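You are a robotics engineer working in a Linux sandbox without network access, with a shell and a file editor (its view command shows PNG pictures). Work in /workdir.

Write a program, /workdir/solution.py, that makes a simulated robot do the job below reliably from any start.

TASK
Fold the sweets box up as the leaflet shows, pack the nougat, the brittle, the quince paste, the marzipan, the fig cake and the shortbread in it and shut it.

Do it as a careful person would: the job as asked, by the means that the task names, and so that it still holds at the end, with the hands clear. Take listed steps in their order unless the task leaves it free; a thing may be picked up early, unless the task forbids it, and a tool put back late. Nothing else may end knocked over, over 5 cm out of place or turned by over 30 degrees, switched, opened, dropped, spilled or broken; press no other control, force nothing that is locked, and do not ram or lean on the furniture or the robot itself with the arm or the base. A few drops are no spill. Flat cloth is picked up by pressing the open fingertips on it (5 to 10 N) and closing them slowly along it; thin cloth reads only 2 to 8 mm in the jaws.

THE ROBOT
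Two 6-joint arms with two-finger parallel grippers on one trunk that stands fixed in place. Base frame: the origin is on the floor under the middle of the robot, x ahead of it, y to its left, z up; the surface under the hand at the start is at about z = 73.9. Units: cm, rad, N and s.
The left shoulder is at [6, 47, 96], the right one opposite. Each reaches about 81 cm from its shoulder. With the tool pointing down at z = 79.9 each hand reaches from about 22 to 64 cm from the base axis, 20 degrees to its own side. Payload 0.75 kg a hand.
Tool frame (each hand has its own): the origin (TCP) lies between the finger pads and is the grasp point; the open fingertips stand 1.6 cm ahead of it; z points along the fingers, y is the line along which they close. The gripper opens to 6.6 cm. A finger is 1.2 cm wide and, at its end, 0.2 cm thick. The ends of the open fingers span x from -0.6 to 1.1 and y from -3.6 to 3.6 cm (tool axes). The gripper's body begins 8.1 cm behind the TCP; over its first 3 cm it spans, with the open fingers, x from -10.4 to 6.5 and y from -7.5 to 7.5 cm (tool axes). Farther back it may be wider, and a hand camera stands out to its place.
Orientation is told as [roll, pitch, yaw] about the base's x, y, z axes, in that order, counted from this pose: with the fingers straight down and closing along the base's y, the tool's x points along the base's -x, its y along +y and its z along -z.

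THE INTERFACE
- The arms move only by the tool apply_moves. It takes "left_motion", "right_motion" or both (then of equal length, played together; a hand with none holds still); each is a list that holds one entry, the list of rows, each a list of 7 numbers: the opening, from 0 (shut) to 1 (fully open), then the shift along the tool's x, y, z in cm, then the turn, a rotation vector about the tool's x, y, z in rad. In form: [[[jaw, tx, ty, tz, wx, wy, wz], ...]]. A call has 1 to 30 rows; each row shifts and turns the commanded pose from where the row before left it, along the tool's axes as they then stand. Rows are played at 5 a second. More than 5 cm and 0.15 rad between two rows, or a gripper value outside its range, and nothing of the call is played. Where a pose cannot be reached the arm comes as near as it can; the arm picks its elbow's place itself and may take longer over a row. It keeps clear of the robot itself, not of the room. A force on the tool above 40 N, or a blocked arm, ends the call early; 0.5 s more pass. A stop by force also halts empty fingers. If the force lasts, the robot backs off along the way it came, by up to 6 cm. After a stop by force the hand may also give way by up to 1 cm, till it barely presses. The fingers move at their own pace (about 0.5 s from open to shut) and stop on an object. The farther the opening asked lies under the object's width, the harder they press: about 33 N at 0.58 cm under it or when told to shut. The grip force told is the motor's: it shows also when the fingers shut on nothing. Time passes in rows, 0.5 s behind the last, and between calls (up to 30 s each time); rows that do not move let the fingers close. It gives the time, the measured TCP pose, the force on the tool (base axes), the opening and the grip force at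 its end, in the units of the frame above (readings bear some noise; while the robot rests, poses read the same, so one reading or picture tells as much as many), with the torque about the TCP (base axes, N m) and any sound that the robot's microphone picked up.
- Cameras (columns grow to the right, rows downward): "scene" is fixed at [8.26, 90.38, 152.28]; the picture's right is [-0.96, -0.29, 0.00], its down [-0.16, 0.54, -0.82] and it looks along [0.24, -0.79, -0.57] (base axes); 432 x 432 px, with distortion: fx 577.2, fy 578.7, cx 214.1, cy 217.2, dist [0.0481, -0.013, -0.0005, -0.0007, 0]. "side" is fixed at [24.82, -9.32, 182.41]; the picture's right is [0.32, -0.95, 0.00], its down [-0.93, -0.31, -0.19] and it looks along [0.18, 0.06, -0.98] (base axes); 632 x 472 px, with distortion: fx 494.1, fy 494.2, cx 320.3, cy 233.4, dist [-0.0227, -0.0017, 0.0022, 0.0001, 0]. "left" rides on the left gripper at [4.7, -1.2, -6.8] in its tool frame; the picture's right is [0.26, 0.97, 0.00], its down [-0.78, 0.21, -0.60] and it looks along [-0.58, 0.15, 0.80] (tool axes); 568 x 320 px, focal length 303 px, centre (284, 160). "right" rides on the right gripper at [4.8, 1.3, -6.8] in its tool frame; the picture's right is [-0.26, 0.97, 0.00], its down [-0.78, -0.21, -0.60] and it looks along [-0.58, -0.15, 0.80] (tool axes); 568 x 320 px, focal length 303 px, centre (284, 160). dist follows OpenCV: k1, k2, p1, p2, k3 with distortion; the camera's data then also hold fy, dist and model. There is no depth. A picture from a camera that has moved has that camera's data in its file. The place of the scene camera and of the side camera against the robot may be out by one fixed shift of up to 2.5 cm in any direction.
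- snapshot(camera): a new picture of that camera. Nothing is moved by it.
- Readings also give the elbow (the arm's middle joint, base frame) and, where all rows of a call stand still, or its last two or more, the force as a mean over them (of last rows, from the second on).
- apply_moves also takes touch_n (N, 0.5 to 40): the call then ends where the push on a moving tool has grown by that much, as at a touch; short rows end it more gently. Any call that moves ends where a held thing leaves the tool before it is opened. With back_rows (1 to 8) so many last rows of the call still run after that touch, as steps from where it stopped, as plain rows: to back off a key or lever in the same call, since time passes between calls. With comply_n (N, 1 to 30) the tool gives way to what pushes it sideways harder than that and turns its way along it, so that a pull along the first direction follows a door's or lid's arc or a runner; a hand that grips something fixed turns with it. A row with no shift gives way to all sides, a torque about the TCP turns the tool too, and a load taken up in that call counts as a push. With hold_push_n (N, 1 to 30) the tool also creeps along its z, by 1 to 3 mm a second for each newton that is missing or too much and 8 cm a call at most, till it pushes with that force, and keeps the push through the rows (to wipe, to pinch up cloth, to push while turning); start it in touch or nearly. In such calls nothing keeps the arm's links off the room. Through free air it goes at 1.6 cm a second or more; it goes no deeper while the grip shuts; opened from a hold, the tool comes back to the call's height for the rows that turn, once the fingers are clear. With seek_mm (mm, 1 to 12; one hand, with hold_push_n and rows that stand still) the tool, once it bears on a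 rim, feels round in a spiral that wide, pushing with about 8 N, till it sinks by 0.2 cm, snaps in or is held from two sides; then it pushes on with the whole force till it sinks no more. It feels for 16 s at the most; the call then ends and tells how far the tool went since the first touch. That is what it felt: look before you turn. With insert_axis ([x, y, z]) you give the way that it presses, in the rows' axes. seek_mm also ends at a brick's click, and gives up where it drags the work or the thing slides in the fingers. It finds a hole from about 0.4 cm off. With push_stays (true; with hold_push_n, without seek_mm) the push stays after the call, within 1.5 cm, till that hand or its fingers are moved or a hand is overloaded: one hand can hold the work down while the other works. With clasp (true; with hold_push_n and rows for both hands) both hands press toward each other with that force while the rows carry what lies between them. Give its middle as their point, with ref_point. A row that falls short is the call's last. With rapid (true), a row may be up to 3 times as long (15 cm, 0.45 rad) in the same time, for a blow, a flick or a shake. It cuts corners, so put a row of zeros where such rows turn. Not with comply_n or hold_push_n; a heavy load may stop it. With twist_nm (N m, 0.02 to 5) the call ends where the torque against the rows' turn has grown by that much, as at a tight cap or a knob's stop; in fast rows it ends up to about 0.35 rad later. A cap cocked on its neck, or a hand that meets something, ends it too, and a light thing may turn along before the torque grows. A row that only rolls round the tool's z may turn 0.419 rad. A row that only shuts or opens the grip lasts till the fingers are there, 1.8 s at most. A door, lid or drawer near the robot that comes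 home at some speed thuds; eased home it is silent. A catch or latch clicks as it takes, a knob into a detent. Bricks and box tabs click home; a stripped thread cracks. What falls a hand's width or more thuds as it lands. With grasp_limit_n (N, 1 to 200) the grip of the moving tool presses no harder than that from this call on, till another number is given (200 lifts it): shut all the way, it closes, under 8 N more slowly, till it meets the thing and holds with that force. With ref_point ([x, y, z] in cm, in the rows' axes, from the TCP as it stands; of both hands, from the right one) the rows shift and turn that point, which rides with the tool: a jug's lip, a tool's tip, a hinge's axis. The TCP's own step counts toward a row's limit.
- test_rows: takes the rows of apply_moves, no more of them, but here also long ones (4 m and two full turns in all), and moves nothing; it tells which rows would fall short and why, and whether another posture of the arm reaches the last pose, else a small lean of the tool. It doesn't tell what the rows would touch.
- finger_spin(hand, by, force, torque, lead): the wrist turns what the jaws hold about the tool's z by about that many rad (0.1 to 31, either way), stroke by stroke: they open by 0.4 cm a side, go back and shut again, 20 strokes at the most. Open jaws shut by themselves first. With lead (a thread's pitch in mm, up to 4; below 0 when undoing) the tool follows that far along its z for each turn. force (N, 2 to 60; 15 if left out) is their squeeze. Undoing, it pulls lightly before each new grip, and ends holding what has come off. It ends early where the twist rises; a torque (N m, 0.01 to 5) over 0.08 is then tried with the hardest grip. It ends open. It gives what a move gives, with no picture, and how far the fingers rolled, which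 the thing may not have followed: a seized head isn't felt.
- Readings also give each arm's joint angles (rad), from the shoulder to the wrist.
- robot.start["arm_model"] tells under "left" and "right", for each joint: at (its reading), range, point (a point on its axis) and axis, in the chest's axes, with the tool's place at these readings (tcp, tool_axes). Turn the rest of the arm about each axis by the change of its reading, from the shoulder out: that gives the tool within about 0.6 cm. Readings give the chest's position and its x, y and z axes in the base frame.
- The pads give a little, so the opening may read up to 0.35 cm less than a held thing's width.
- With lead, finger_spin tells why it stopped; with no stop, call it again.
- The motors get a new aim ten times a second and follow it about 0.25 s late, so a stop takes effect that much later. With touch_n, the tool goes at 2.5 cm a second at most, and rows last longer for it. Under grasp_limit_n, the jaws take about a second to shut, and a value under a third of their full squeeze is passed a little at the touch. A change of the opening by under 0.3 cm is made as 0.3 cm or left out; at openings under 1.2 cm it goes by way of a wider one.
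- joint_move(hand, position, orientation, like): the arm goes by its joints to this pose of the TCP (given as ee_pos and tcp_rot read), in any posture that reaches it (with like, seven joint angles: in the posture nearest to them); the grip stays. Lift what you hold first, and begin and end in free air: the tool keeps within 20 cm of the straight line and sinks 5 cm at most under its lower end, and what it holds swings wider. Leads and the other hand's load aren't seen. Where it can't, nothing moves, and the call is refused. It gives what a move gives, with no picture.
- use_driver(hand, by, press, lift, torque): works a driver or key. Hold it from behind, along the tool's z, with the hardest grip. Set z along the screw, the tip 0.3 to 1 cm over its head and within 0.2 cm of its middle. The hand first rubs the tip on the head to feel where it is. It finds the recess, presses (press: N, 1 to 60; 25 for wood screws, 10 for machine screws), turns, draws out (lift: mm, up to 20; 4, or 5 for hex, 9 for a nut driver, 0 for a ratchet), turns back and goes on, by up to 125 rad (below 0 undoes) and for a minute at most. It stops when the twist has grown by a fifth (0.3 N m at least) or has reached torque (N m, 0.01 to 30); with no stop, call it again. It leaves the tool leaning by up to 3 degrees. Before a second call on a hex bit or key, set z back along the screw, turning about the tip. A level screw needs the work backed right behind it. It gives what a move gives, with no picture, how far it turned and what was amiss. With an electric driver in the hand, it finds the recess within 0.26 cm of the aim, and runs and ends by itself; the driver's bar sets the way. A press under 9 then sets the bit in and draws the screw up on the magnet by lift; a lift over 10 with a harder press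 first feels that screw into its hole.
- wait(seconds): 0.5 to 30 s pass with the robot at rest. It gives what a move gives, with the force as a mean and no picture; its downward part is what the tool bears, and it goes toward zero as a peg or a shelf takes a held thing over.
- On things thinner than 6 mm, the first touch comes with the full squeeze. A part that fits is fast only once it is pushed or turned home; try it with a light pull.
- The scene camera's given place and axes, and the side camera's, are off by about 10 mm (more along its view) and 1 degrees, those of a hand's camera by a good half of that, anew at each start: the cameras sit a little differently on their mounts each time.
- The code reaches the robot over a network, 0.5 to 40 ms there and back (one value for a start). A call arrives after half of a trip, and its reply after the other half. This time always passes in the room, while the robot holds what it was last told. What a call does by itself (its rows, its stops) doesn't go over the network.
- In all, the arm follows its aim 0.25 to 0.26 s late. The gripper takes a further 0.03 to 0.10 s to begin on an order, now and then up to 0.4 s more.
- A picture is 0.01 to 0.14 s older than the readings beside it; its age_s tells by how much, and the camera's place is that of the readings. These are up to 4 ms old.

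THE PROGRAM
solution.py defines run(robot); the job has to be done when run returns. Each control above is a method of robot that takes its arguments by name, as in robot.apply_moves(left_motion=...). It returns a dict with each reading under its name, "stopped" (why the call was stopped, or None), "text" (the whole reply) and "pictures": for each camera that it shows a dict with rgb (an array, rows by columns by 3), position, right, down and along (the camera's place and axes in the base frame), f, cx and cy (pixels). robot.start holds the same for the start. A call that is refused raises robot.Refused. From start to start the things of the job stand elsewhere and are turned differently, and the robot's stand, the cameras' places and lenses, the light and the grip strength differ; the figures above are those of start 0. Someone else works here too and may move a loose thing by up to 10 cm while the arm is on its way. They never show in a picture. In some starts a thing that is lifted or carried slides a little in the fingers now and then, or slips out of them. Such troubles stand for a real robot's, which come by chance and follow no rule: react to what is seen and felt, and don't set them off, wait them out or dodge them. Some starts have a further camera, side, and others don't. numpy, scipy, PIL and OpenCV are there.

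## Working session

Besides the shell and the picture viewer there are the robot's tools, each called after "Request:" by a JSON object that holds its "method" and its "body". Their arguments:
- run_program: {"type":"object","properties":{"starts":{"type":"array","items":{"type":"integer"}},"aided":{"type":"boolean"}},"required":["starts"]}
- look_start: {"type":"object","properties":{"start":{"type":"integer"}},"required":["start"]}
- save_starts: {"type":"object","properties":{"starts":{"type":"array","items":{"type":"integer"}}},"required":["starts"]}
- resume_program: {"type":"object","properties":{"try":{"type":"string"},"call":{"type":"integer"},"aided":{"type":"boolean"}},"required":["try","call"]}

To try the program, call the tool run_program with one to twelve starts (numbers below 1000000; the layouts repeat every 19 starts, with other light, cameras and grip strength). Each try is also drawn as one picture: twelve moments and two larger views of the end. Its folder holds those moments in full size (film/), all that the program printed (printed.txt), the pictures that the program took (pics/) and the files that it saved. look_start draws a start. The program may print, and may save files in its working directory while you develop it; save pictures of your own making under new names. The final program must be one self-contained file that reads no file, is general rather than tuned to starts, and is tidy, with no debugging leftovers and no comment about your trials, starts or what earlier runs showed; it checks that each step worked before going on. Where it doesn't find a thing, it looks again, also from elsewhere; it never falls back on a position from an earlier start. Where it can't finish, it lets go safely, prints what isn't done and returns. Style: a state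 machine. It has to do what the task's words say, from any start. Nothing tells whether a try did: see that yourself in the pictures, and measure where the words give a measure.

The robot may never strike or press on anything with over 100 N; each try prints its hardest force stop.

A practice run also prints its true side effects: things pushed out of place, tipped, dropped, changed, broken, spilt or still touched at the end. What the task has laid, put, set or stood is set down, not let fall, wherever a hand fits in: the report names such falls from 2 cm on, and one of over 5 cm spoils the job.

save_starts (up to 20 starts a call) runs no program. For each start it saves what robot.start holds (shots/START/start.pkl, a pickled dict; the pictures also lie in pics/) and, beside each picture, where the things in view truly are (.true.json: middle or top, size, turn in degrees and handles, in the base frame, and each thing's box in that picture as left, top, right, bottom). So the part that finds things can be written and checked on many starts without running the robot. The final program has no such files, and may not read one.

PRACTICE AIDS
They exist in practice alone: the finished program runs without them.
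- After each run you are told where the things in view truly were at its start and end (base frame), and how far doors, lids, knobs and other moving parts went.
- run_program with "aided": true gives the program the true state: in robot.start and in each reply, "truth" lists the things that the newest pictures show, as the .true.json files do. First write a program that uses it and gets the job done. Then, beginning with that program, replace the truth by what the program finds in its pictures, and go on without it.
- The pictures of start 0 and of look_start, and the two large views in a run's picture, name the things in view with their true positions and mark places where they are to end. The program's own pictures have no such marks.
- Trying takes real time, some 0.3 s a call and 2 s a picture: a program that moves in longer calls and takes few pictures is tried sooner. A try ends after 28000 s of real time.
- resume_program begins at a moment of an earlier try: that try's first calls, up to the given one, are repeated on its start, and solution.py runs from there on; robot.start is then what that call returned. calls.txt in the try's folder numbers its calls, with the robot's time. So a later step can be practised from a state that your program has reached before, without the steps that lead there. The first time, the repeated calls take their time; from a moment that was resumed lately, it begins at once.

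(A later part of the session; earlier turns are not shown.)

```bash
cd /workdir; cat dev/lid.py; echo ------; cat solution.py
```

```text
from job import *
def front(b,h,u=0,z=2.2,sg=None):
    """pose of a face grip on the front wall for box pose (c,B), tray tipped by a about the back hinge"""
    def at(c,B,a=0,**k):
        Q=B@rv([rad(a),0,0]); return dict(p=c+B@[0,-10.15,.15]+Q@[u,20.0,z],R=frame(-Q[:,2],Q[:,1]*sg),**k)
    if sg is None:
        m=[]
        for sg in (1,-1): m.append(abs(h.posture(**at(b.c,b.B))[0][5]))
        sg=(1,-1)[int(np.argmin(m))]
    return at
def grab(b,h,at):
    w=at(b.c,b.B); h.hover(w,4,12); h.path([dict(p=w['p']+4.5*UP)]); h.trim(); h.path([dict(w,n=3),dict(jaw=0,n=3)],grasp_limit_n=200)
def slide(b,h,at,goal,yaw,up=.2):
    c0,y0=b.c.copy(),yawof(b.B); G=A([*goal,TZ]); p0=at(c0,b.B)['p']; p1=at(G,Rz(rad(yaw)))['p']; n=int(norm(p1-p0)/1.5+abs(yaw-y0)/4)+2; way=[]
    for t in np.arange(n+1)/n:
        B=Rz(rad(y0+t*(yaw-y0))); way.append(at(p0+t*(p1-p0)-at(O,B)['p']+up*UP,B))
    h.path(way+[at(G,Rz(rad(yaw)),n=2)]); b.c,b.B=G,Rz(rad(yaw))
def tip(b,goal,yaw,top=88,hold=3):
    h=b.R; at=front(b,h,z=1.4); grab(b,h,at); c,B=b.c.copy(),b.B.copy(); U=B[:,0]
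    h.path([at(c,B,a,f=-5*min(1,a/50)*UP,m=U*.3*min(1,a/20)) for a in np.linspace(5,top,14)]+[dict(n=5*hold)]); b.snap('scene'); print('tipped',h.opening(),h.force().round(),b.state())
    h.path([at(c,B,a,f=O) for a in np.linspace(top-6,0,13)]); b.c,b.B=c,B; slide(b,h,at,goal,yaw); release(b,h,4,12); b.snap('right'); b.snap('scene'); print('tip',b.state())
class Lid:
    def __init__(s,b,be,la=0):
        s.U,V=b.B[:,0],b.B[:,1]; d=lambda a:-V*cs(a)[0]+UP*cs(a)[1]; s.H=b.W(0,-10.15,.15)+4.9*d(be); s.e=d(be+la); s.n=d(be+la+90)
    def at(s,sd,a,r,t,tau=0,sg=1,**k):
        """sd=+-1 wing, 0 flap; r from its crease, t along it"""
        o,x,H=(sd*s.U,s.e,s.H+sd*9.7*s.U) if sd else (s.e,s.U,s.H+19.3*s.e)
        w=o*cs(a)[0]+s.n*cs(a)[1]; N=s.n*cs(a)[0]-o*cs(a)[1]
        return dict(p=H+t*x+r*w,R=frame(-w*cs(tau)[0]-x*cs(tau)[1],sg*N),**k)
    def axis(s,sd): return np.cross(sd*s.U if sd else s.e,s.n)
PART={-1:'right lid wing',1:'left lid wing',0:'lid flap'}
def lidnow(b): return b.truth.get('back wall',{}).get('now',0),b.truth.get('lid',{}).get('now',0)
def best(h,way):
    m=[h.margin(way(sg)) for sg in (1,-1)]; dbg('margins',m); return (1,-1)[int(np.argmax(m))]
def reach(h,w,jaw,d=7):
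    back=lambda x,**k:dict(p=w['p']-x*w['R'][:,2],R=w['R'],**k)
    h.path([dict(jaw=jaw)]); h.jump(**back(d+1.5)); h.path([back(d-1.5)]); h.trim(); h.path([back(0,n=3),dict(jaw=0,n=4)],grasp_limit_n=200)
def leave(h,jaw=3,d=6):
    for i in range(3):
        if not h.path([dict(jaw=jaw,n=3),dict(p=h.p-d*h.R[:,2],f=O)])['stopped']: break
def lift_part(b,sd,tau,top,t,r=1.2,be=None):
    h=b.R; L=Lid(b,*(be or lidnow(b))); out=[]; see=lambda g:out.append((g,h.opening(),b.ang(PART[sd])))
    way=lambda sg:[L.at(sd,a,r,t,tau,sg,m=L.axis(sd)*.4*min(1,a/60)) for a in np.linspace(0,top,12)]
    sg=best(h,way); reach(h,way(sg)[0],5); see('grip'); h.path(way(sg)[1:]+[dict(n=5)]); see('top')
    h.path([L.at(sd,a,r,t,tau,sg,f=O) for a in np.linspace(top-8,top*.55,6)]); leave(h); see('rest'); h.rise(24); print('lift',sd,*out,b.state())
def press_part(b,sd,a0,t,top=138,hold=6,r=3.0,be=None,end=25):
    h=b.R; be,la=be or lidnow(b); F=Lid(b,0); out=[]; see=lambda g:out.append((g,h.opening(),round(h.force()[2]),b.ang(PART[sd])))
    down=lambda sg:[Lid(b,be*(1-x),la*(1-x)).at(sd,a0+x*(90-a0),r,t,0,sg,f=-2*x*UP) for x in np.linspace(0,1,6)]
    over=lambda sg:[F.at(sd,a,r,t,0,sg,f=-(2+8*(a-90)/50)*UP,m=F.axis(sd)*.15) for a in np.linspace(97,top,6)]
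    sg=best(h,lambda sg:down(sg)+over(sg)); reach(h,down(sg)[0],3.5,5); see('grip'); h.path(down(sg)[1:]+over(sg)); see('over'); R=h.R
    h.path([dict(F.at(sd,a,r,t),R=R,f=-P*UP) for a,P in ((146,12),(154,15),(162,18),(168,20),(168,20))]); see('press')
    b.last=b.r.wait(seconds=hold); see('held')
    h.path([dict(F.at(sd,148,r,t),R=R,f=-6*UP,n=2)]+[F.at(sd,a,r,t,0,sg,f=O) for a in np.linspace(top-7,93,6)]+[Lid(b,x).at(sd,93,r,t,0,sg) for x in np.linspace(0,end,4)]); leave(h,2.5,5); see('rest'); h.rise(20); print('press',sd,*out,b.state())
def centre(G,yaw,u=0): return A(G)-(Rz(rad(yaw))@[u,9.85,0])[:2]
def sweep_at(b,psi,be=None,s=15,la0=10,**k):
    be=min(psi-la0,90) if be is None else be; L=Lid(b,be,psi-be); lam=np.interp(psi,[30,90,180],[78,72,20]); R=lean(b.B[:,1],lam,UP+b.B[:,1]*.01)
    return dict(p=L.H+s*L.e-.15*L.n,R=R if R[0,0]<0 else R@Rz(np.pi),**k)
def lstate(b,r=None):
    b.snap('scene'); b.snap('left'); t=b.truth
    print(*[f"{h.h[0]} {loc(b,h.pose()[0])} {h.force().round()}" for h in (b.L,b.R)],b.c[:2],*[''.join(w[0] for w in n.split())+f"={t[n]['now']:.0f}"+'?'*(b.when[n]<b.last['time_s']-.3) for n in ('back wall','lid','right lid wing','left lid wing','lid flap','wall top') if n in t],[s[:80] for s in sounds(r) if s] if r else '')
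def raise_lid(b,top=110):
    h=b.R; be,la=lidnow(b); p0=be+la; w=sweep_at(b,p0-9,la0=la); V=b.B[:,1]; h.rise(22,jaw=0)
    h.jump(w['p']-9*V+14*UP,w['R']); h.path([dict(p=w['p']-9*V+1*UP),w])
    lstate(b,h.path([sweep_at(b,a,la0=la) for a in np.linspace(p0,top,14)]))
def press_part(b,sd,a0,t,top=140,hold=6,r=2.6,end=0):
    h=b.R; F=Lid(b,0); out=[]; see=lambda g:out.append((g,h.opening(),round(h.force()[2]),round(h.pose()[0][2]-TZ,2),b.ang(PART[sd])))
    over=lambda sg:[F.at(sd,a,r,t,0,sg,f=-max(0,2+4*(a-100)/40)*UP,m=F.axis(sd)*.25*(a-a0)/(top-a0)) for a in np.linspace(a0,top,11)]
    sg=best(h,over); h.rise(11); reach(h,over(sg)[0],3.5,5); see('grip')
    if h.opening()<.1: raise Unreach('missed')
    h.path(over(sg)); see('over'); R=h.R
    h.path([dict(F.at(sd,a,r,t),R=R,f=-P*UP) for a,P in ((146,8),(154,10),(160,12),(163,12),(163,12))],grasp_limit_n=9); see("press"); P=12
    for i in range(2):
        if h.pose()[0][2]-TZ<.85 or h.force()[2]>24: break
        P+=6; h.path([dict(f=-P*UP,n=2)]); see('more')
    b.last=b.r.wait(seconds=hold); see('held')
    h.path([dict(F.at(sd,150,r,t),R=R,f=-6*UP,n=2)]+[F.at(sd,a,r,t,0,sg,f=O) for a in np.linspace(top-7,93,6)],grasp_limit_n=200); leave(h,2.5,5); b.snap('right'); h.rise(12); see('rest'); print('press',sd,*out)
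def lid_up(b,a0,top=88):
    h=b.R; way=lambda sg:[Lid(b,x).at(0,a0-(a0-62)*x/top,2.4,0,0,sg) for x in np.linspace(0,top,13)]
    sg=best(h,way); h.rise(11); reach(h,way(sg)[0],3.5,5); o=h.opening(); h.path(way(sg)+[dict(n=10)]); lstate(b)
    h.path([Lid(b,x).at(0,a0,2.4,0,0,sg) for x in (60,45,32)]); leave(h,3,5); h.rise(26); lstate(b)
def click(b,u=-1):
    h=b.L; V=b.B[:,1]; K=Blade(h,-V,56,0); t=b.W(u,8.7,5.25)
    h.path([dict(p=h.p+[0,4,4],jaw=0)]); h.path([K.at(t+2*UP)]); h.trim(); h.path([K.at(t,n=3),K.at(t,-4*UP,n=2)])
    for P in (19,26,30):
        r=h.path([K.at(t,-P*UP,n=3)]); lstate(b,r)
        if h.force()[2]>30: break
    h.path([K.at(t,n=3),K.at(t+2*UP+V),K.at(t+2*UP+4*V)])
def shut(b):
    L,R=b.L,b.R; V=b.B[:,1]; K=Blade(L,-V,45,0); L.path([K.at(b.W(0,12,3.8))]); L.trim(); L.path([K.at(b.W(0,10.3,3.8),n=3)]); p=110
    for psi in (125,140,155,165,172,180):
        lstate(b,R.path([sweep_at(b,a) for a in np.linspace(p,psi,4)[1:]])); p=psi
    for P in (6,14): lstate(b,R.path([dict(f=-P*UP,n=3)]))
    lstate(b,R.path([dict(f=O,n=2),dict(p=R.p+8*UP,n=6)])); L.path([dict(p=L.p+5*V+5*UP)]); b.last=b.r.wait(seconds=5); lstate(b,b.last)
def lidnow(b):
    t=b.truth['lid']; p=b.B.T@(A(t['pivot'])-b.c); return deg(np.arctan2(p[2]-.15,-10.15-p[1])),t['now']
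def lstate(b,r=None,cams=('scene','side')):
    for c in cams: b.snap(c)
    t=b.truth
    print(*[f"{h.h[0]} {loc(b,h.pose()[0])} {h.force().round()}" for h in (b.L,b.R)],b.c[:2],round(yawof(b.B)),'be=%.0f'%lidnow(b)[0],*[''.join(w[0] for w in n.split())+f"={t[n]['now']:.0f}"+'?'*(b.when[n]<b.last['time_s']-.3) for n in ('lid','right lid wing','left lid wing','lid flap','wall top','right back ear','left back ear') if n in t],[s[:80] for s in sounds(r) if s] if r else '')
def vblock(b,u=0):
    c,B=b.c.copy(),b.B.copy(); V=B[:,1]
    def at(v,z,lam,o=0,f=0,**k):
        K=Blade(b.R,V,lam,o); R=K.R if K.R[:,1]@K.n*sg>0 else K.R@Rz(np.pi)
        return dict(K.at(c+B@[u,v,z],f*V),R=R,jaw=o,ramp=1,**k)
    K=Blade(b.R,V,66,0); sg=np.sign(K.R[:,1]@K.n); return at
def lidnow(b):
    n=max((n for n in ('lid','lid flap') if n in b.truth),key=lambda n:b.when[n]); t=b.truth[n]; p=b.B.T@(A(t['pivot'])-b.c); v,z=-10.15-p[1],p[2]-.15
    if n=='lid': return deg(np.arctan2(z,v)),t['now']
    la=np.arccos(np.clip((v*v+z*z-4.9**2-19.3**2)/(2*4.9*19.3),-1,1)); return deg(np.arctan2(z,v)-np.arctan2(19.3*np.sin(la),4.9+19.3*np.cos(la))),deg(la)
def lstate(b,r=None,cams=('scene','side')):
    for c in cams: b.snap(c)
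    t=b.truth
    print(*[f"{h.h[0]} {loc(b,h.pose()[0])} {h.force().round()}" for h in (b.L,b.R)],b.c[:2],round(yawof(b.B)),'be=%.0f la=%.0f'%lidnow(b),*[''.join(w[0] for w in n.split())+f"={t[n]['now']:.0f}"+'?'*(b.when[n]<b.last['time_s']-.3) for n in ('right lid wing','left lid wing','lid flap','wall top','right back ear','left back ear') if n in t],[s[:80] for s in sounds(r) if s] if r else '')
def azim(h,p): return unit((A(p)-h.arm.pt[1])*[1,1,0])
def click(b,u=-1):
    h=b.L; V=b.B[:,1]; t=b.W(u,8.7,5.25); K=Blade(h,azim(h,t),56,0)
    h.path([dict(p=h.p+[0,4,4],jaw=0)]); h.jump(**K.at(t+4*UP+2*V)); h.path([K.at(t+2*UP)]); h.trim(); h.path([K.at(t,n=3),K.at(t,-4*UP,n=2)])
    for P in (19,26,30):
        r=h.path([K.at(t,-P*UP,n=3)]); lstate(b,r)
        if h.force()[2]>31: break
    h.path([K.at(t,n=3),K.at(t+2*UP+V)])
def tip(b,goal,yaw,top=80,hold=3):
    h=b.R; c,B=b.c.copy(),b.B.copy()
    def at(c,B,a=0,**k):
        Q=B@rv([rad(a),0,0]); T=B@rv([rad(a*.8),0,0]); return dict(p=c+B@[0,-10.15,.15]+Q@[-10.05,15,2.4],R=frame(-T[:,2],T[:,0]*sg),**k)
    m=[]
    for sg in (1,-1): m.append(h.margin([at(c,B,a) for a in (0,top/2,top)]))
    sg=(1,-1)[int(np.argmax(m))]; dbg(m); grab(b,h,at)
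    h.path([at(c,B,a,f=-4*min(1,a/50)*UP) for a in np.linspace(5,top,12)]+[dict(n=5*hold)]); b.snap('scene'); print('tipped',h.opening(),h.force().round(),b.state())
    h.path([at(c,B,a,f=O) for a in np.linspace(top-6,0,11)]); b.c,b.B=c,B; slide(b,h,at,goal,yaw); release(b,h,4,12); b.snap('right'); b.snap('scene'); print('tip',b.state())
def shut(b):
    L,R=b.L,b.R; c0=b.c.copy(); V=b.B[:,1]
    t=b.W(0,9.0,5.1); K=Blade(L,azim(L,t),38,0); L.path([K.at(t+2.5*UP,jaw=0)]); L.trim(); L.path([K.at(t,n=3),K.at(t,-4*UP,n=2),K.at(t,-11*UP,n=2)]); lstate(b)
    at=vblock(b); be,la=lidnow(b); e=Lid(b,be,la); t=loc(b,e.H+16.5*e.e-1.5*e.n); R.rise(22,jaw=0)
    R.jump(**at(t[1]-10,t[2]+9,66)); R.path([at(t[1]-10,t[2],66),at(t[1],t[2],66)]); R.trim()
    def step(way):
        lstate(b,R.path(way))
        if norm(b.c-c0)>3: raise Unreach('box moved')
        if R.force()[2]>18: raise Unreach('jam')
    step([at(-24,13,66),at(-18,13,66),at(-15.5,9,66,n=3),at(-14.5,4.3,66,n=4),at(-10.4,4.2,66,f=2,n=6)]); step([at(-10.4,4.2,66,6.6,f=2,n=5),at(-10.4,4.2,30,6.6,f=2,n=8)])
    for lam in (21,16,13): step([at(-10.5,4.2,lam,6.6,f=1,n=4)])
    L.path([dict(f=O,n=2),dict(p=L.p+2*UP+2*V,n=2)]); lstate(b); step([at(-10.4,4.2,8,6.6,f=2,n=4)])
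    t=b.W(0,7.5,5.3); K=Blade(L,azim(L,t),38,0); L.path([K.at(t+3*UP)]); L.trim(); lstate(b,L.path([K.at(t,n=3),K.at(t,-4*UP,n=2)]))
    for P in (10,18): lstate(b,L.path([K.at(t,-P*UP,n=3)]))
    R.path([dict(p=R.p-2*V+3*UP,f=O,n=3),dict(p=R.p-2*V+12*UP)]); lstate(b); L.path([K.at(t,n=2),K.at(t+2*UP,n=4),K.at(t+8*UP+6*V)]); b.last=b.r.wait(seconds=5); lstate(b,b.last)
def press_part(b,sd,a0,t,top=139,hold=6,r=2.8,be=None):
    h=b.R; F=Lid(b,0); out=[]; see=lambda g:out.append((g,h.opening(),round(h.force()[2]),round(h.pose()[0][2]-TZ,2),b.ang(PART[sd]))); a1=79
    down=lambda sg:[Lid(b,be[0]*(1-x),be[1]*(1-x)).at(sd,a0+min(1,1.3*x)*(a1-a0),r,t,0,sg) for x in np.linspace(0,1,9)] if be else []
    over=lambda sg:[F.at(sd,a,r,t,0,sg,f=-max(0,2+4*(a-100)/40)*UP,m=F.axis(sd)*.25*(a-a1)/(top-a1)) for a in np.linspace(a1,top,11)]
    sg=best(h,lambda sg:down(sg)+over(sg)); way=down(sg)+over(sg); h.rise(11); reach(h,way[0],5 if be else 3.5,5); see('grip')
    if h.opening()<.1: raise Unreach('missed')
    h.path(way); see('over'); R=h.R
    h.path([dict(F.at(sd,a,r,t),R=R,f=-P*UP) for a,P in ((146,8),(154,10),(160,12),(163,12),(163,12))],grasp_limit_n=9); see("press"); P=12
    for i in range(2):
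        if h.pose()[0][2]-TZ<.85 or h.force()[2]>24: break
        P+=6; h.path([dict(f=-P*UP,n=2)]); see('more')
    b.last=b.r.wait(seconds=hold); see('held')
    h.path([dict(F.at(sd,150,r,t),R=R,f=-6*UP,n=2)]+[F.at(sd,a,r,t,0,sg,f=O) for a in np.linspace(top-7,93,6)],grasp_limit_n=200); leave(h,2.5,5); b.snap('right'); h.rise(12); see('rest'); print('press',sd,*out,b.state())
def lid_up(b,a0,top=88):
    h=b.R; way=lambda sg:[Lid(b,x*.8,x*.2).at(0,a0-(a0-62)*x/top,2.4,0,0,sg) for x in np.linspace(0,top,13)]
    sg=best(h,way); h.rise(11); reach(h,way(sg)[0],3.5,5); o=h.opening(); h.path(way(sg)+[dict(n=10)]); lstate(b)
    h.path([Lid(b,x*.6,x*.4).at(0,a0,2.4,0,0,sg) for x in (60,45,32)]); leave(h,3,5); h.rise(26); lstate(b)
def tip(b,goal,yaw,top=84,hold=3):
    h=b.R; at=front(b,h,z=1.4); grab(b,h,at); c,B=b.c.copy(),b.B.copy(); U=B[:,0]
    def w(a):
        x=at(c,B,a*.9,m=U*.17*min(1,a/20),f=O); return dict(x,p=x['p']+.6*UP,R=at(c,B,a)['R'])
    h.path([w(a) for a in np.linspace(5,top,13)]+[dict(n=5*hold)]); b.snap('scene'); print('tipped',h.opening(),h.force().round(),b.state())
    h.path([dict(w(a),m=O) for a in np.linspace(top-7,0,12)]); b.c,b.B=c,B; slide(b,h,at,goal,yaw); release(b,h,4,12); b.snap('right'); b.snap('scene'); print('tip',b.state())
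_lidnow=lidnow
def lidnow(b): return _lidnow(b) if 'lid' in b.truth or 'lid flap' in b.truth else (21,9)
def shut(b):
    L,R=b.L,b.R; c0=b.c.copy(); V=b.B[:,1]
    t=b.W(0,10.5,3.6); K=Blade(L,azim(L,t),38,0); L.path([dict(f=O),K.at(t+4*UP+2*V,jaw=0),K.at(t+1.5*V)]); L.trim(); L.path([K.at(t,n=3)]); lstate(b)
    at=vblock(b); be,la=lidnow(b); e=Lid(b,be,la); t=loc(b,e.H+16.5*e.e-1.5*e.n); R.rise(22,jaw=0)
    R.jump(**at(t[1]-10,t[2]+9,66)); R.path([at(t[1]-10,t[2],66),at(t[1],t[2],66)]); R.trim()
    def step(way):
        lstate(b,R.path(way))
        if norm(b.c-c0)>3: raise Unreach('box moved')
        if R.force()[2]>18: raise Unreach('jam')
    step([at(-24,13,66),at(-18,13,66),at(-15.5,9,66,n=3),at(-14.5,4.3,66,n=4),at(-10.4,4.2,66,f=2,n=6)]); step([at(-10.4,4.2,66,6.6,f=2,n=5),at(-10.4,4.2,26,6.6,f=2,n=8)])
    step([at(-10.7,4.2,24,6.6,f=0,n=3)])
    t=b.W(0,9.0,5.1); L.path([K.at(t+3*V-UP),K.at(t+2*V+1.5*UP),K.at(t+1.5*UP),K.at(t,n=3),K.at(t,-4*UP,n=2)]); lstate(b)
    for lam in (19,15): step([at(-10.6,4.2,lam,6.6,f=0,n=4)])
    L.path([dict(f=O,n=2),dict(p=L.p+2*UP+2*V,n=2)]); lstate(b); step([at(-10.4,4.2,8,6.6,f=0,n=4)])
    t=b.W(0,7.5,5.3); K=Blade(L,azim(L,t),38,0); L.path([K.at(t+3*UP)]); L.trim(); lstate(b,L.path([K.at(t,n=3),K.at(t,-4*UP,n=2)]))
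    for P in (10,18): lstate(b,L.path([K.at(t,-P*UP,n=3)]))
    R.path([dict(p=R.p-2*V+3*UP,f=O,n=3),dict(p=R.p-2*V+12*UP)]); lstate(b); L.path([K.at(t,n=2),K.at(t+2*UP,n=4),K.at(t+8*UP+6*V)]); b.last=b.r.wait(seconds=5); lstate(b,b.last)
def shut(b):
    L,R=b.L,b.R; c0=b.c.copy(); V=b.B[:,1]
    t=b.W(0,10.5,1.0); K=Blade(L,azim(L,t),50,0); L.path([dict(f=O),K.at(t+6*UP+3*V,jaw=0),K.at(t+1.5*V+UP)]); L.trim(); L.path([K.at(t,n=3)]); lstate(b)
    at=vblock(b); be,la=lidnow(b); e=Lid(b,be,la); t=loc(b,e.H+16.5*e.e-1.5*e.n); R.rise(22,jaw=0)
    R.jump(**at(t[1]-10,t[2]+9,64)); R.path([at(t[1]-10,t[2],64),at(t[1],t[2],64)]); R.trim()
    def step(r):
        lstate(b,r)
        if norm(b.c-c0)>3: raise Unreach('box moved')
        if R.force()[2]>18: raise Unreach('jam')
    step(R.path([at(-24,13,64),at(-19.5,13,64),at(-18,7,62,n=3),at(-15.5,2,60,n=4),at(-14,1.6,60,n=2)]))
    step(R.path([at(-10.4-4.1*cs(a)[0],.1+4.1*cs(a)[1],60,f=2) for a in np.linspace(30,90,7)]+[{}])); step(R.path([at(-10.4,4.2,60,6.6,f=2,n=5),at(-10.4,4.2,26,6.6,f=2,n=8)]))
    step(R.path([at(-10.6,4.2,21,6.6,f=0,n=3)])); la=lidnow(b)[1]
    def tuck(la,d=0,r=2.0): return K.at(b.W(0,-10.15+19.3*cs(la)[1]+d,max(5.7,5.05+19.3*cs(la)[0]-r)))
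    w=tuck(la,3.5); L.path([K.at(b.W(0,13,2)),w]); L.trim(); step(L.path([dict(tuck(la,-.1),n=5)]))
    for l,lam in ((la+(82-la)/2,21-(82-la)/2),(82,21-(82-la))): step(b.both([dict(tuck(l,0),n=4)],[at(-10.6,4.2,lam,6.6,n=4)]))
    step(L.path([K.at(b.W(0,12,8),n=3)])); step(R.path([at(-10.4,4.2,8,6.6,f=0,n=4)]))
    t=b.W(0,7.5,5.3); K=Blade(L,azim(L,t),38,0); L.path([K.at(t+3*UP)]); L.trim(); lstate(b,L.path([K.at(t,n=3),K.at(t,-4*UP,n=2)]))
    for P in (10,18): lstate(b,L.path([K.at(t,-P*UP,n=3)]))
    R.path([dict(p=R.p-2*V+3*UP,f=O,n=3),dict(p=R.p-2*V+12*UP)]); lstate(b); L.path([K.at(t,n=2),K.at(t+2*UP,n=4),K.at(t+8*UP+6*V)]); b.last=b.r.wait(seconds=5); lstate(b,b.last)
def shut(b):
    L,R=b.L,b.R; c0=b.c.copy(); V=b.B[:,1]
    t=b.W(0,8.8,5.25); K=Blade(L,azim(L,t),56,0); L.path([dict(f=O),K.at(t+2.5*UP,jaw=0)]); L.trim(); L.path([K.at(t,n=3),K.at(t,-4*UP,n=2),K.at(t,-13*UP,n=2)]); lstate(b)
    at=vblock(b); be,la=lidnow(b); e=Lid(b,be,la); t=loc(b,e.H+16.5*e.e-1.5*e.n); R.rise(22,jaw=0)
    R.jump(**at(t[1]-10,t[2]+9,66)); R.path([at(t[1]-10,t[2],66),at(t[1],t[2],66)]); R.trim()
    def step(r):
        lstate(b,r)
        if norm(b.c-c0)>3: raise Unreach('box moved')
        if R.force()[2]>18 or R.force()@V<-15: raise Unreach('jam')
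    step(R.path([at(-24,13,66),at(-18,13,66),at(-15.5,9,66,n=3),at(-14.5,4.3,66,n=4)])); step(R.path([at(-10.4,4.2,66,f=2,n=6)]))
    step(R.path([at(-10.4,4.2,66,6.6,f=2,n=5),at(-10.4,4.2,28,6.6,f=2,n=8)])); L.path([dict(f=O,n=2),K.at(b.W(0,10,7)),K.at(b.W(0,14,8))])
    step(R.path([at(-10.6,4.2,21,6.6,f=0,n=3)])); la=lidnow(b)[1]
    def tuck(la,d=0,r=2.0): return K.at(b.W(0,-10.15+19.3*cs(la)[1]+d,max(5.7,5.05+19.3*cs(la)[0]-r)))
    L.path([tuck(la,3.5)]); L.trim(); step(L.path([dict(tuck(la,0),n=5)]))
    for l,lam in ((la+(82-la)/2,21-(82-la)/2),(82,21-(82-la))): step(b.both([dict(tuck(l,-.1),n=4)],[at(-10.6,4.2,lam,6.6,n=4)]))
    step(L.path([K.at(b.W(0,12,8),n=3)])); step(R.path([at(-10.4,4.2,8,6.6,f=0,n=4)]))
    t=b.W(0,7.5,5.3); K=Blade(L,azim(L,t),38,0); L.path([K.at(t+3*UP)]); L.trim(); lstate(b,L.path([K.at(t,n=3),K.at(t,-4*UP,n=2)]))
    for P in (10,18): lstate(b,L.path([K.at(t,-P*UP,n=3)]))
    R.path([dict(p=R.p-2*V+3*UP,f=O,n=3),dict(p=R.p-2*V+12*UP)]); lstate(b); L.path([K.at(t,n=2),K.at(t+2*UP,n=4),K.at(t+8*UP+6*V)]); b.last=b.r.wait(seconds=5); lstate(b,b.last)
def turn_ear(b,sd,fb,a0,e0=0,r=3.6,d=4.4,top=166,hold=4):
    h=b.R; E=Ear(b,sd,fb); out=[]
    turn=lambda:[E.at(a0,e,r,d,0) for e in np.linspace(e0,top,9)]
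    E.choose(h,turn); h.rise(16,jaw=3.5); h.jump(**E.at(a0,e0,12,d,0)); h.path([E.at(a0,e0,7,d,0)]); h.trim(); h.path([E.at(a0,e0,r,d,0,n=3),dict(jaw=0,n=3)],grasp_limit_n=200); out.append((h.opening(),b.ang(E.name)))
    h.path(turn()+[dict(n=5*hold)]); out.append((h.opening(),b.ang(E.name),b.ang(E.side)))
    h.path([E.at(a0,e,r,d,0) for e in np.linspace(top-10,92,4)]); release(b,h,2.5); b.snap('right'); print('turn',*out,b.state())
SW={'nougat':(9,3.8,-5.3,1.8),'brittle':(8.5,3,0,2),'quince paste':(6,4.2,5.2,2.8),'marzipan':(6.2,3.6,0,4.3),'fig cake':(5.2,4.4,5.2,4),'shortbread':(5,4,-5.2,4.2)}
def pack(b,n):
    h=b.L; l,w,u,v=SW[n]; t=b.truth[n]; c=A([*t['centre'][:2],TZ+.65]); V=b.B[:,1]; slot=b.W(u,v,.7); side=lambda d:np.cross(UP,d)
    for la in range(12,46,3):
        RP=lean(-V,la,side(-V))
        if h.margin([dict(p=slot+z*UP,R=RP) for z in (0,7)])>.03: break
    opts=[]
    for k in ((0,90,180,270) if l<5.5 else (0,180)):
        for mis in (0,-12,12):
            d=Rz(rad(t['yaw']+k+mis))[:,0]
            if d@azim(h,c)<0: continue
            for lb in range(0,46,5): opts.append((abs(lb-la)+1.5*abs(mis)+4*(k%180>0),lean(d,lb,side(d)),(w,l)[k%180>0],lb,mis))
    for _,R,g,lb,mis in sorted(opts,key=lambda o:o[0]):
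        if h.margin([dict(p=c+z*UP,R=R) for z in (0,8)])>.03: break
    h.rise(9,jaw=min(6.6,g+2.2)); h.jump(c+8*UP,R); h.path([dict(p=c+3.2*UP)]); h.trim(); h.path([dict(p=c,n=3)]); h.path([dict(jaw=0,n=6)],grasp_limit_n=5); f0=h.force()[2]
    h.path([dict(p=c+3.5*UP,n=3),dict(n=3)]); b.snap('left'); o=[la,lb,mis,h.opening(),b.last['left_finger_force'],b.truth[n]['tilt']]
    h.path([dict(p=b.W(u,15,8),R=RP),dict(p=slot+7*UP),dict(p=slot+3*UP)]); h.trim(); b.snap('left'); o+=[h.opening(),b.truth[n]['tilt']]
    h.path([dict(p=slot,n=4),{}]); o+=[h.force().round()]; h.path([dict(jaw=h.opening()+.8,n=3),dict(p=slot+8*UP)],grasp_limit_n=200); b.snap('left')
    print(n,*o,loc(b,A(b.truth[n]['centre'])),round(b.truth[n]['yaw']-yawof(b.B)-90)%180,b.c[:2])
def rake(b):
    h=b.R; V=b.B[:,1]; R=lean(V,8,b.B[:,0]); R=max((R,R@Rz(np.pi)),key=lambda R:-abs(h.posture(b.W(0,0,1),R)[0][5])); b.L.path([dict(p=b.W(0,20,12))]); h.rise(22,jaw=1.4); h.jump(b.W(0,6,20),R)
    for n in list(SW)[:3]:
        l,w,u,v=SW[n]; h.path([dict(p=b.W(u,v+l/2+1.4,6.5)),dict(p=b.W(u,v+l/2+1.4,3.5))]); h.trim(); h.path([dict(p=b.W(u,v+l/2+1.4,.9),n=2),dict(p=b.W(u,.6,.9),n=6),{},dict(p=b.W(u,1.6,1.2)),dict(p=b.W(u,2,6.5))])
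    h.path([dict(p=b.W(0,0,20)),dict(p=b.W(0,-20,24))]); b.snap('side'); print('rake',*[(loc(b,A(b.truth[n]['centre'])),round(b.truth[n]['yaw']-yawof(b.B)-90)%180) for n in list(SW)[:3]],b.c[:2])
def shut(b):
    L,R=b.L,b.R; c0=b.c.copy(); V=b.B[:,1]
    t=b.W(0,8.8,5.25); K=Blade(L,azim(L,t),56,0); L.path([dict(f=O,jaw=0)]); L.jump(**K.at(t+5*UP+2*V)); L.path([K.at(t+2*UP)]); L.trim(); L.path([K.at(t,n=3),K.at(t,-4*UP,n=2),K.at(t,-13*UP,n=2)]); lstate(b)
    at=vblock(b); be,la=lidnow(b); e=Lid(b,be,la); t=loc(b,e.H+16.5*e.e-1.5*e.n); R.rise(22,jaw=0)
    R.jump(**at(t[1]-10,t[2]+9,66)); R.path([at(t[1]-10,t[2],66),at(t[1],t[2],66)]); R.trim()
    def step(r):
        lstate(b,r)
        if norm(b.c-c0)>3: raise Unreach('box moved')
        if R.force()[2]>18 or R.force()@V<-15: raise Unreach('jam')
    step(R.path([at(-24,13,66),at(-18,13,66),at(-15.5,9,66,n=3),at(-14.5,4.3,66,n=4),at(-10.4,4.2,66,f=2,n=6)]))
    step(R.path([at(-10.4,4.2,66,6.6,f=2,n=5),at(-10.6,4.2,25,6.6,f=0,n=8)])); L.path([dict(f=O,n=2),K.at(b.W(0,10.5,5.8)),K.at(b.W(0,14,7))])
    step(R.path([at(-10.6,4.2,21,6.6,f=0,n=3)])); la=lidnow(b)[1]
    def tuck(la,d=0,r=2.0): return K.at(b.W(0,-10.15+19.3*cs(la)[1]+d,max(5.7,5.05+19.3*cs(la)[0]-r)))
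    L.path([tuck(la,3.5)]); L.trim(); step(L.path([dict(tuck(la,0),n=5)]))
    for l,lam in ((la+(82-la)/2,21-(82-la)/2),(82,21-(82-la))): step(b.both([dict(tuck(l,-.1),n=4)],[at(-10.6,4.2,lam,6.6,n=4)]))
    step(L.path([K.at(b.W(0,12,8),n=3)])); step(R.path([at(-10.4,4.2,8,6.6,f=0,n=4)]))
    t=b.W(0,7.5,5.3); K=Blade(L,azim(L,t),38,0); L.path([K.at(t+3*UP)]); L.trim(); lstate(b,L.path([K.at(t,n=3),K.at(t,-4*UP,n=2)]))
    for P in (10,18): lstate(b,L.path([K.at(t,-P*UP,n=3)]))
    R.path([dict(p=R.p-2*V+3*UP,f=O,n=3),dict(p=R.p-2*V+12*UP)]); lstate(b); L.path([K.at(t,n=2),K.at(t+2*UP,n=4),K.at(t+8*UP+6*V)]); b.last=b.r.wait(seconds=5); lstate(b,b.last)
SW={'nougat':(9,3.8,-4.9,-3.8),'brittle':(8.5,3,-.15,-3.8),'quince paste':(6,4.2,4.8,-2.9),'marzipan':(6.2,3.6,0,4.4),'fig cake':(5.2,4.4,5.2,4.2),'shortbread':(5,4,-5.2,4.4)}
------
import sys,time; sys.path.insert(0,'/workdir/dev')
from lid import *
import lid
def run(robot):
    b=Bot(robot,17); L=b.L; R=b.R; L.jaw=0; R.jaw=0
    try:
        L.path([dict(p=L.p+[0,2,2])]); R.path([dict(p=R.p+[2,-3,12]),dict(p=R.p+[4,-14,17])]); lstate(b); lid.lidnow=lambda b,f=lidnow:f(b) if 'lid' in b.truth or R.jaw>3 else (6,21)
        t=b.W(0,8.8,5.25); K=Blade(L,azim(L,t),56,0); L.path([dict(f=O),K.at(t+2.5*UP,jaw=0)]); L.trim(); L.path([K.at(t,n=3),K.at(t,-4*UP,n=2),K.at(t,-13*UP,n=2)])
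        turn_ear(b,1,-1,89,78); turn_ear(b,-1,-1,89,82); L.path([dict(f=O,n=2),dict(p=L.p+4*UP)]); R.rise(24); R.path([dict(p=b.W(0,-20,24))]); b.snap('side'); b.snap('scene')
        for n in SW:
            pack(b,n)
        shut(b)
    except (Unreach,robot.Refused) as e: print('FAIL',e)
    finally: b.snap('scene'); b.snap('right'); print(b.state()); b.save()
```

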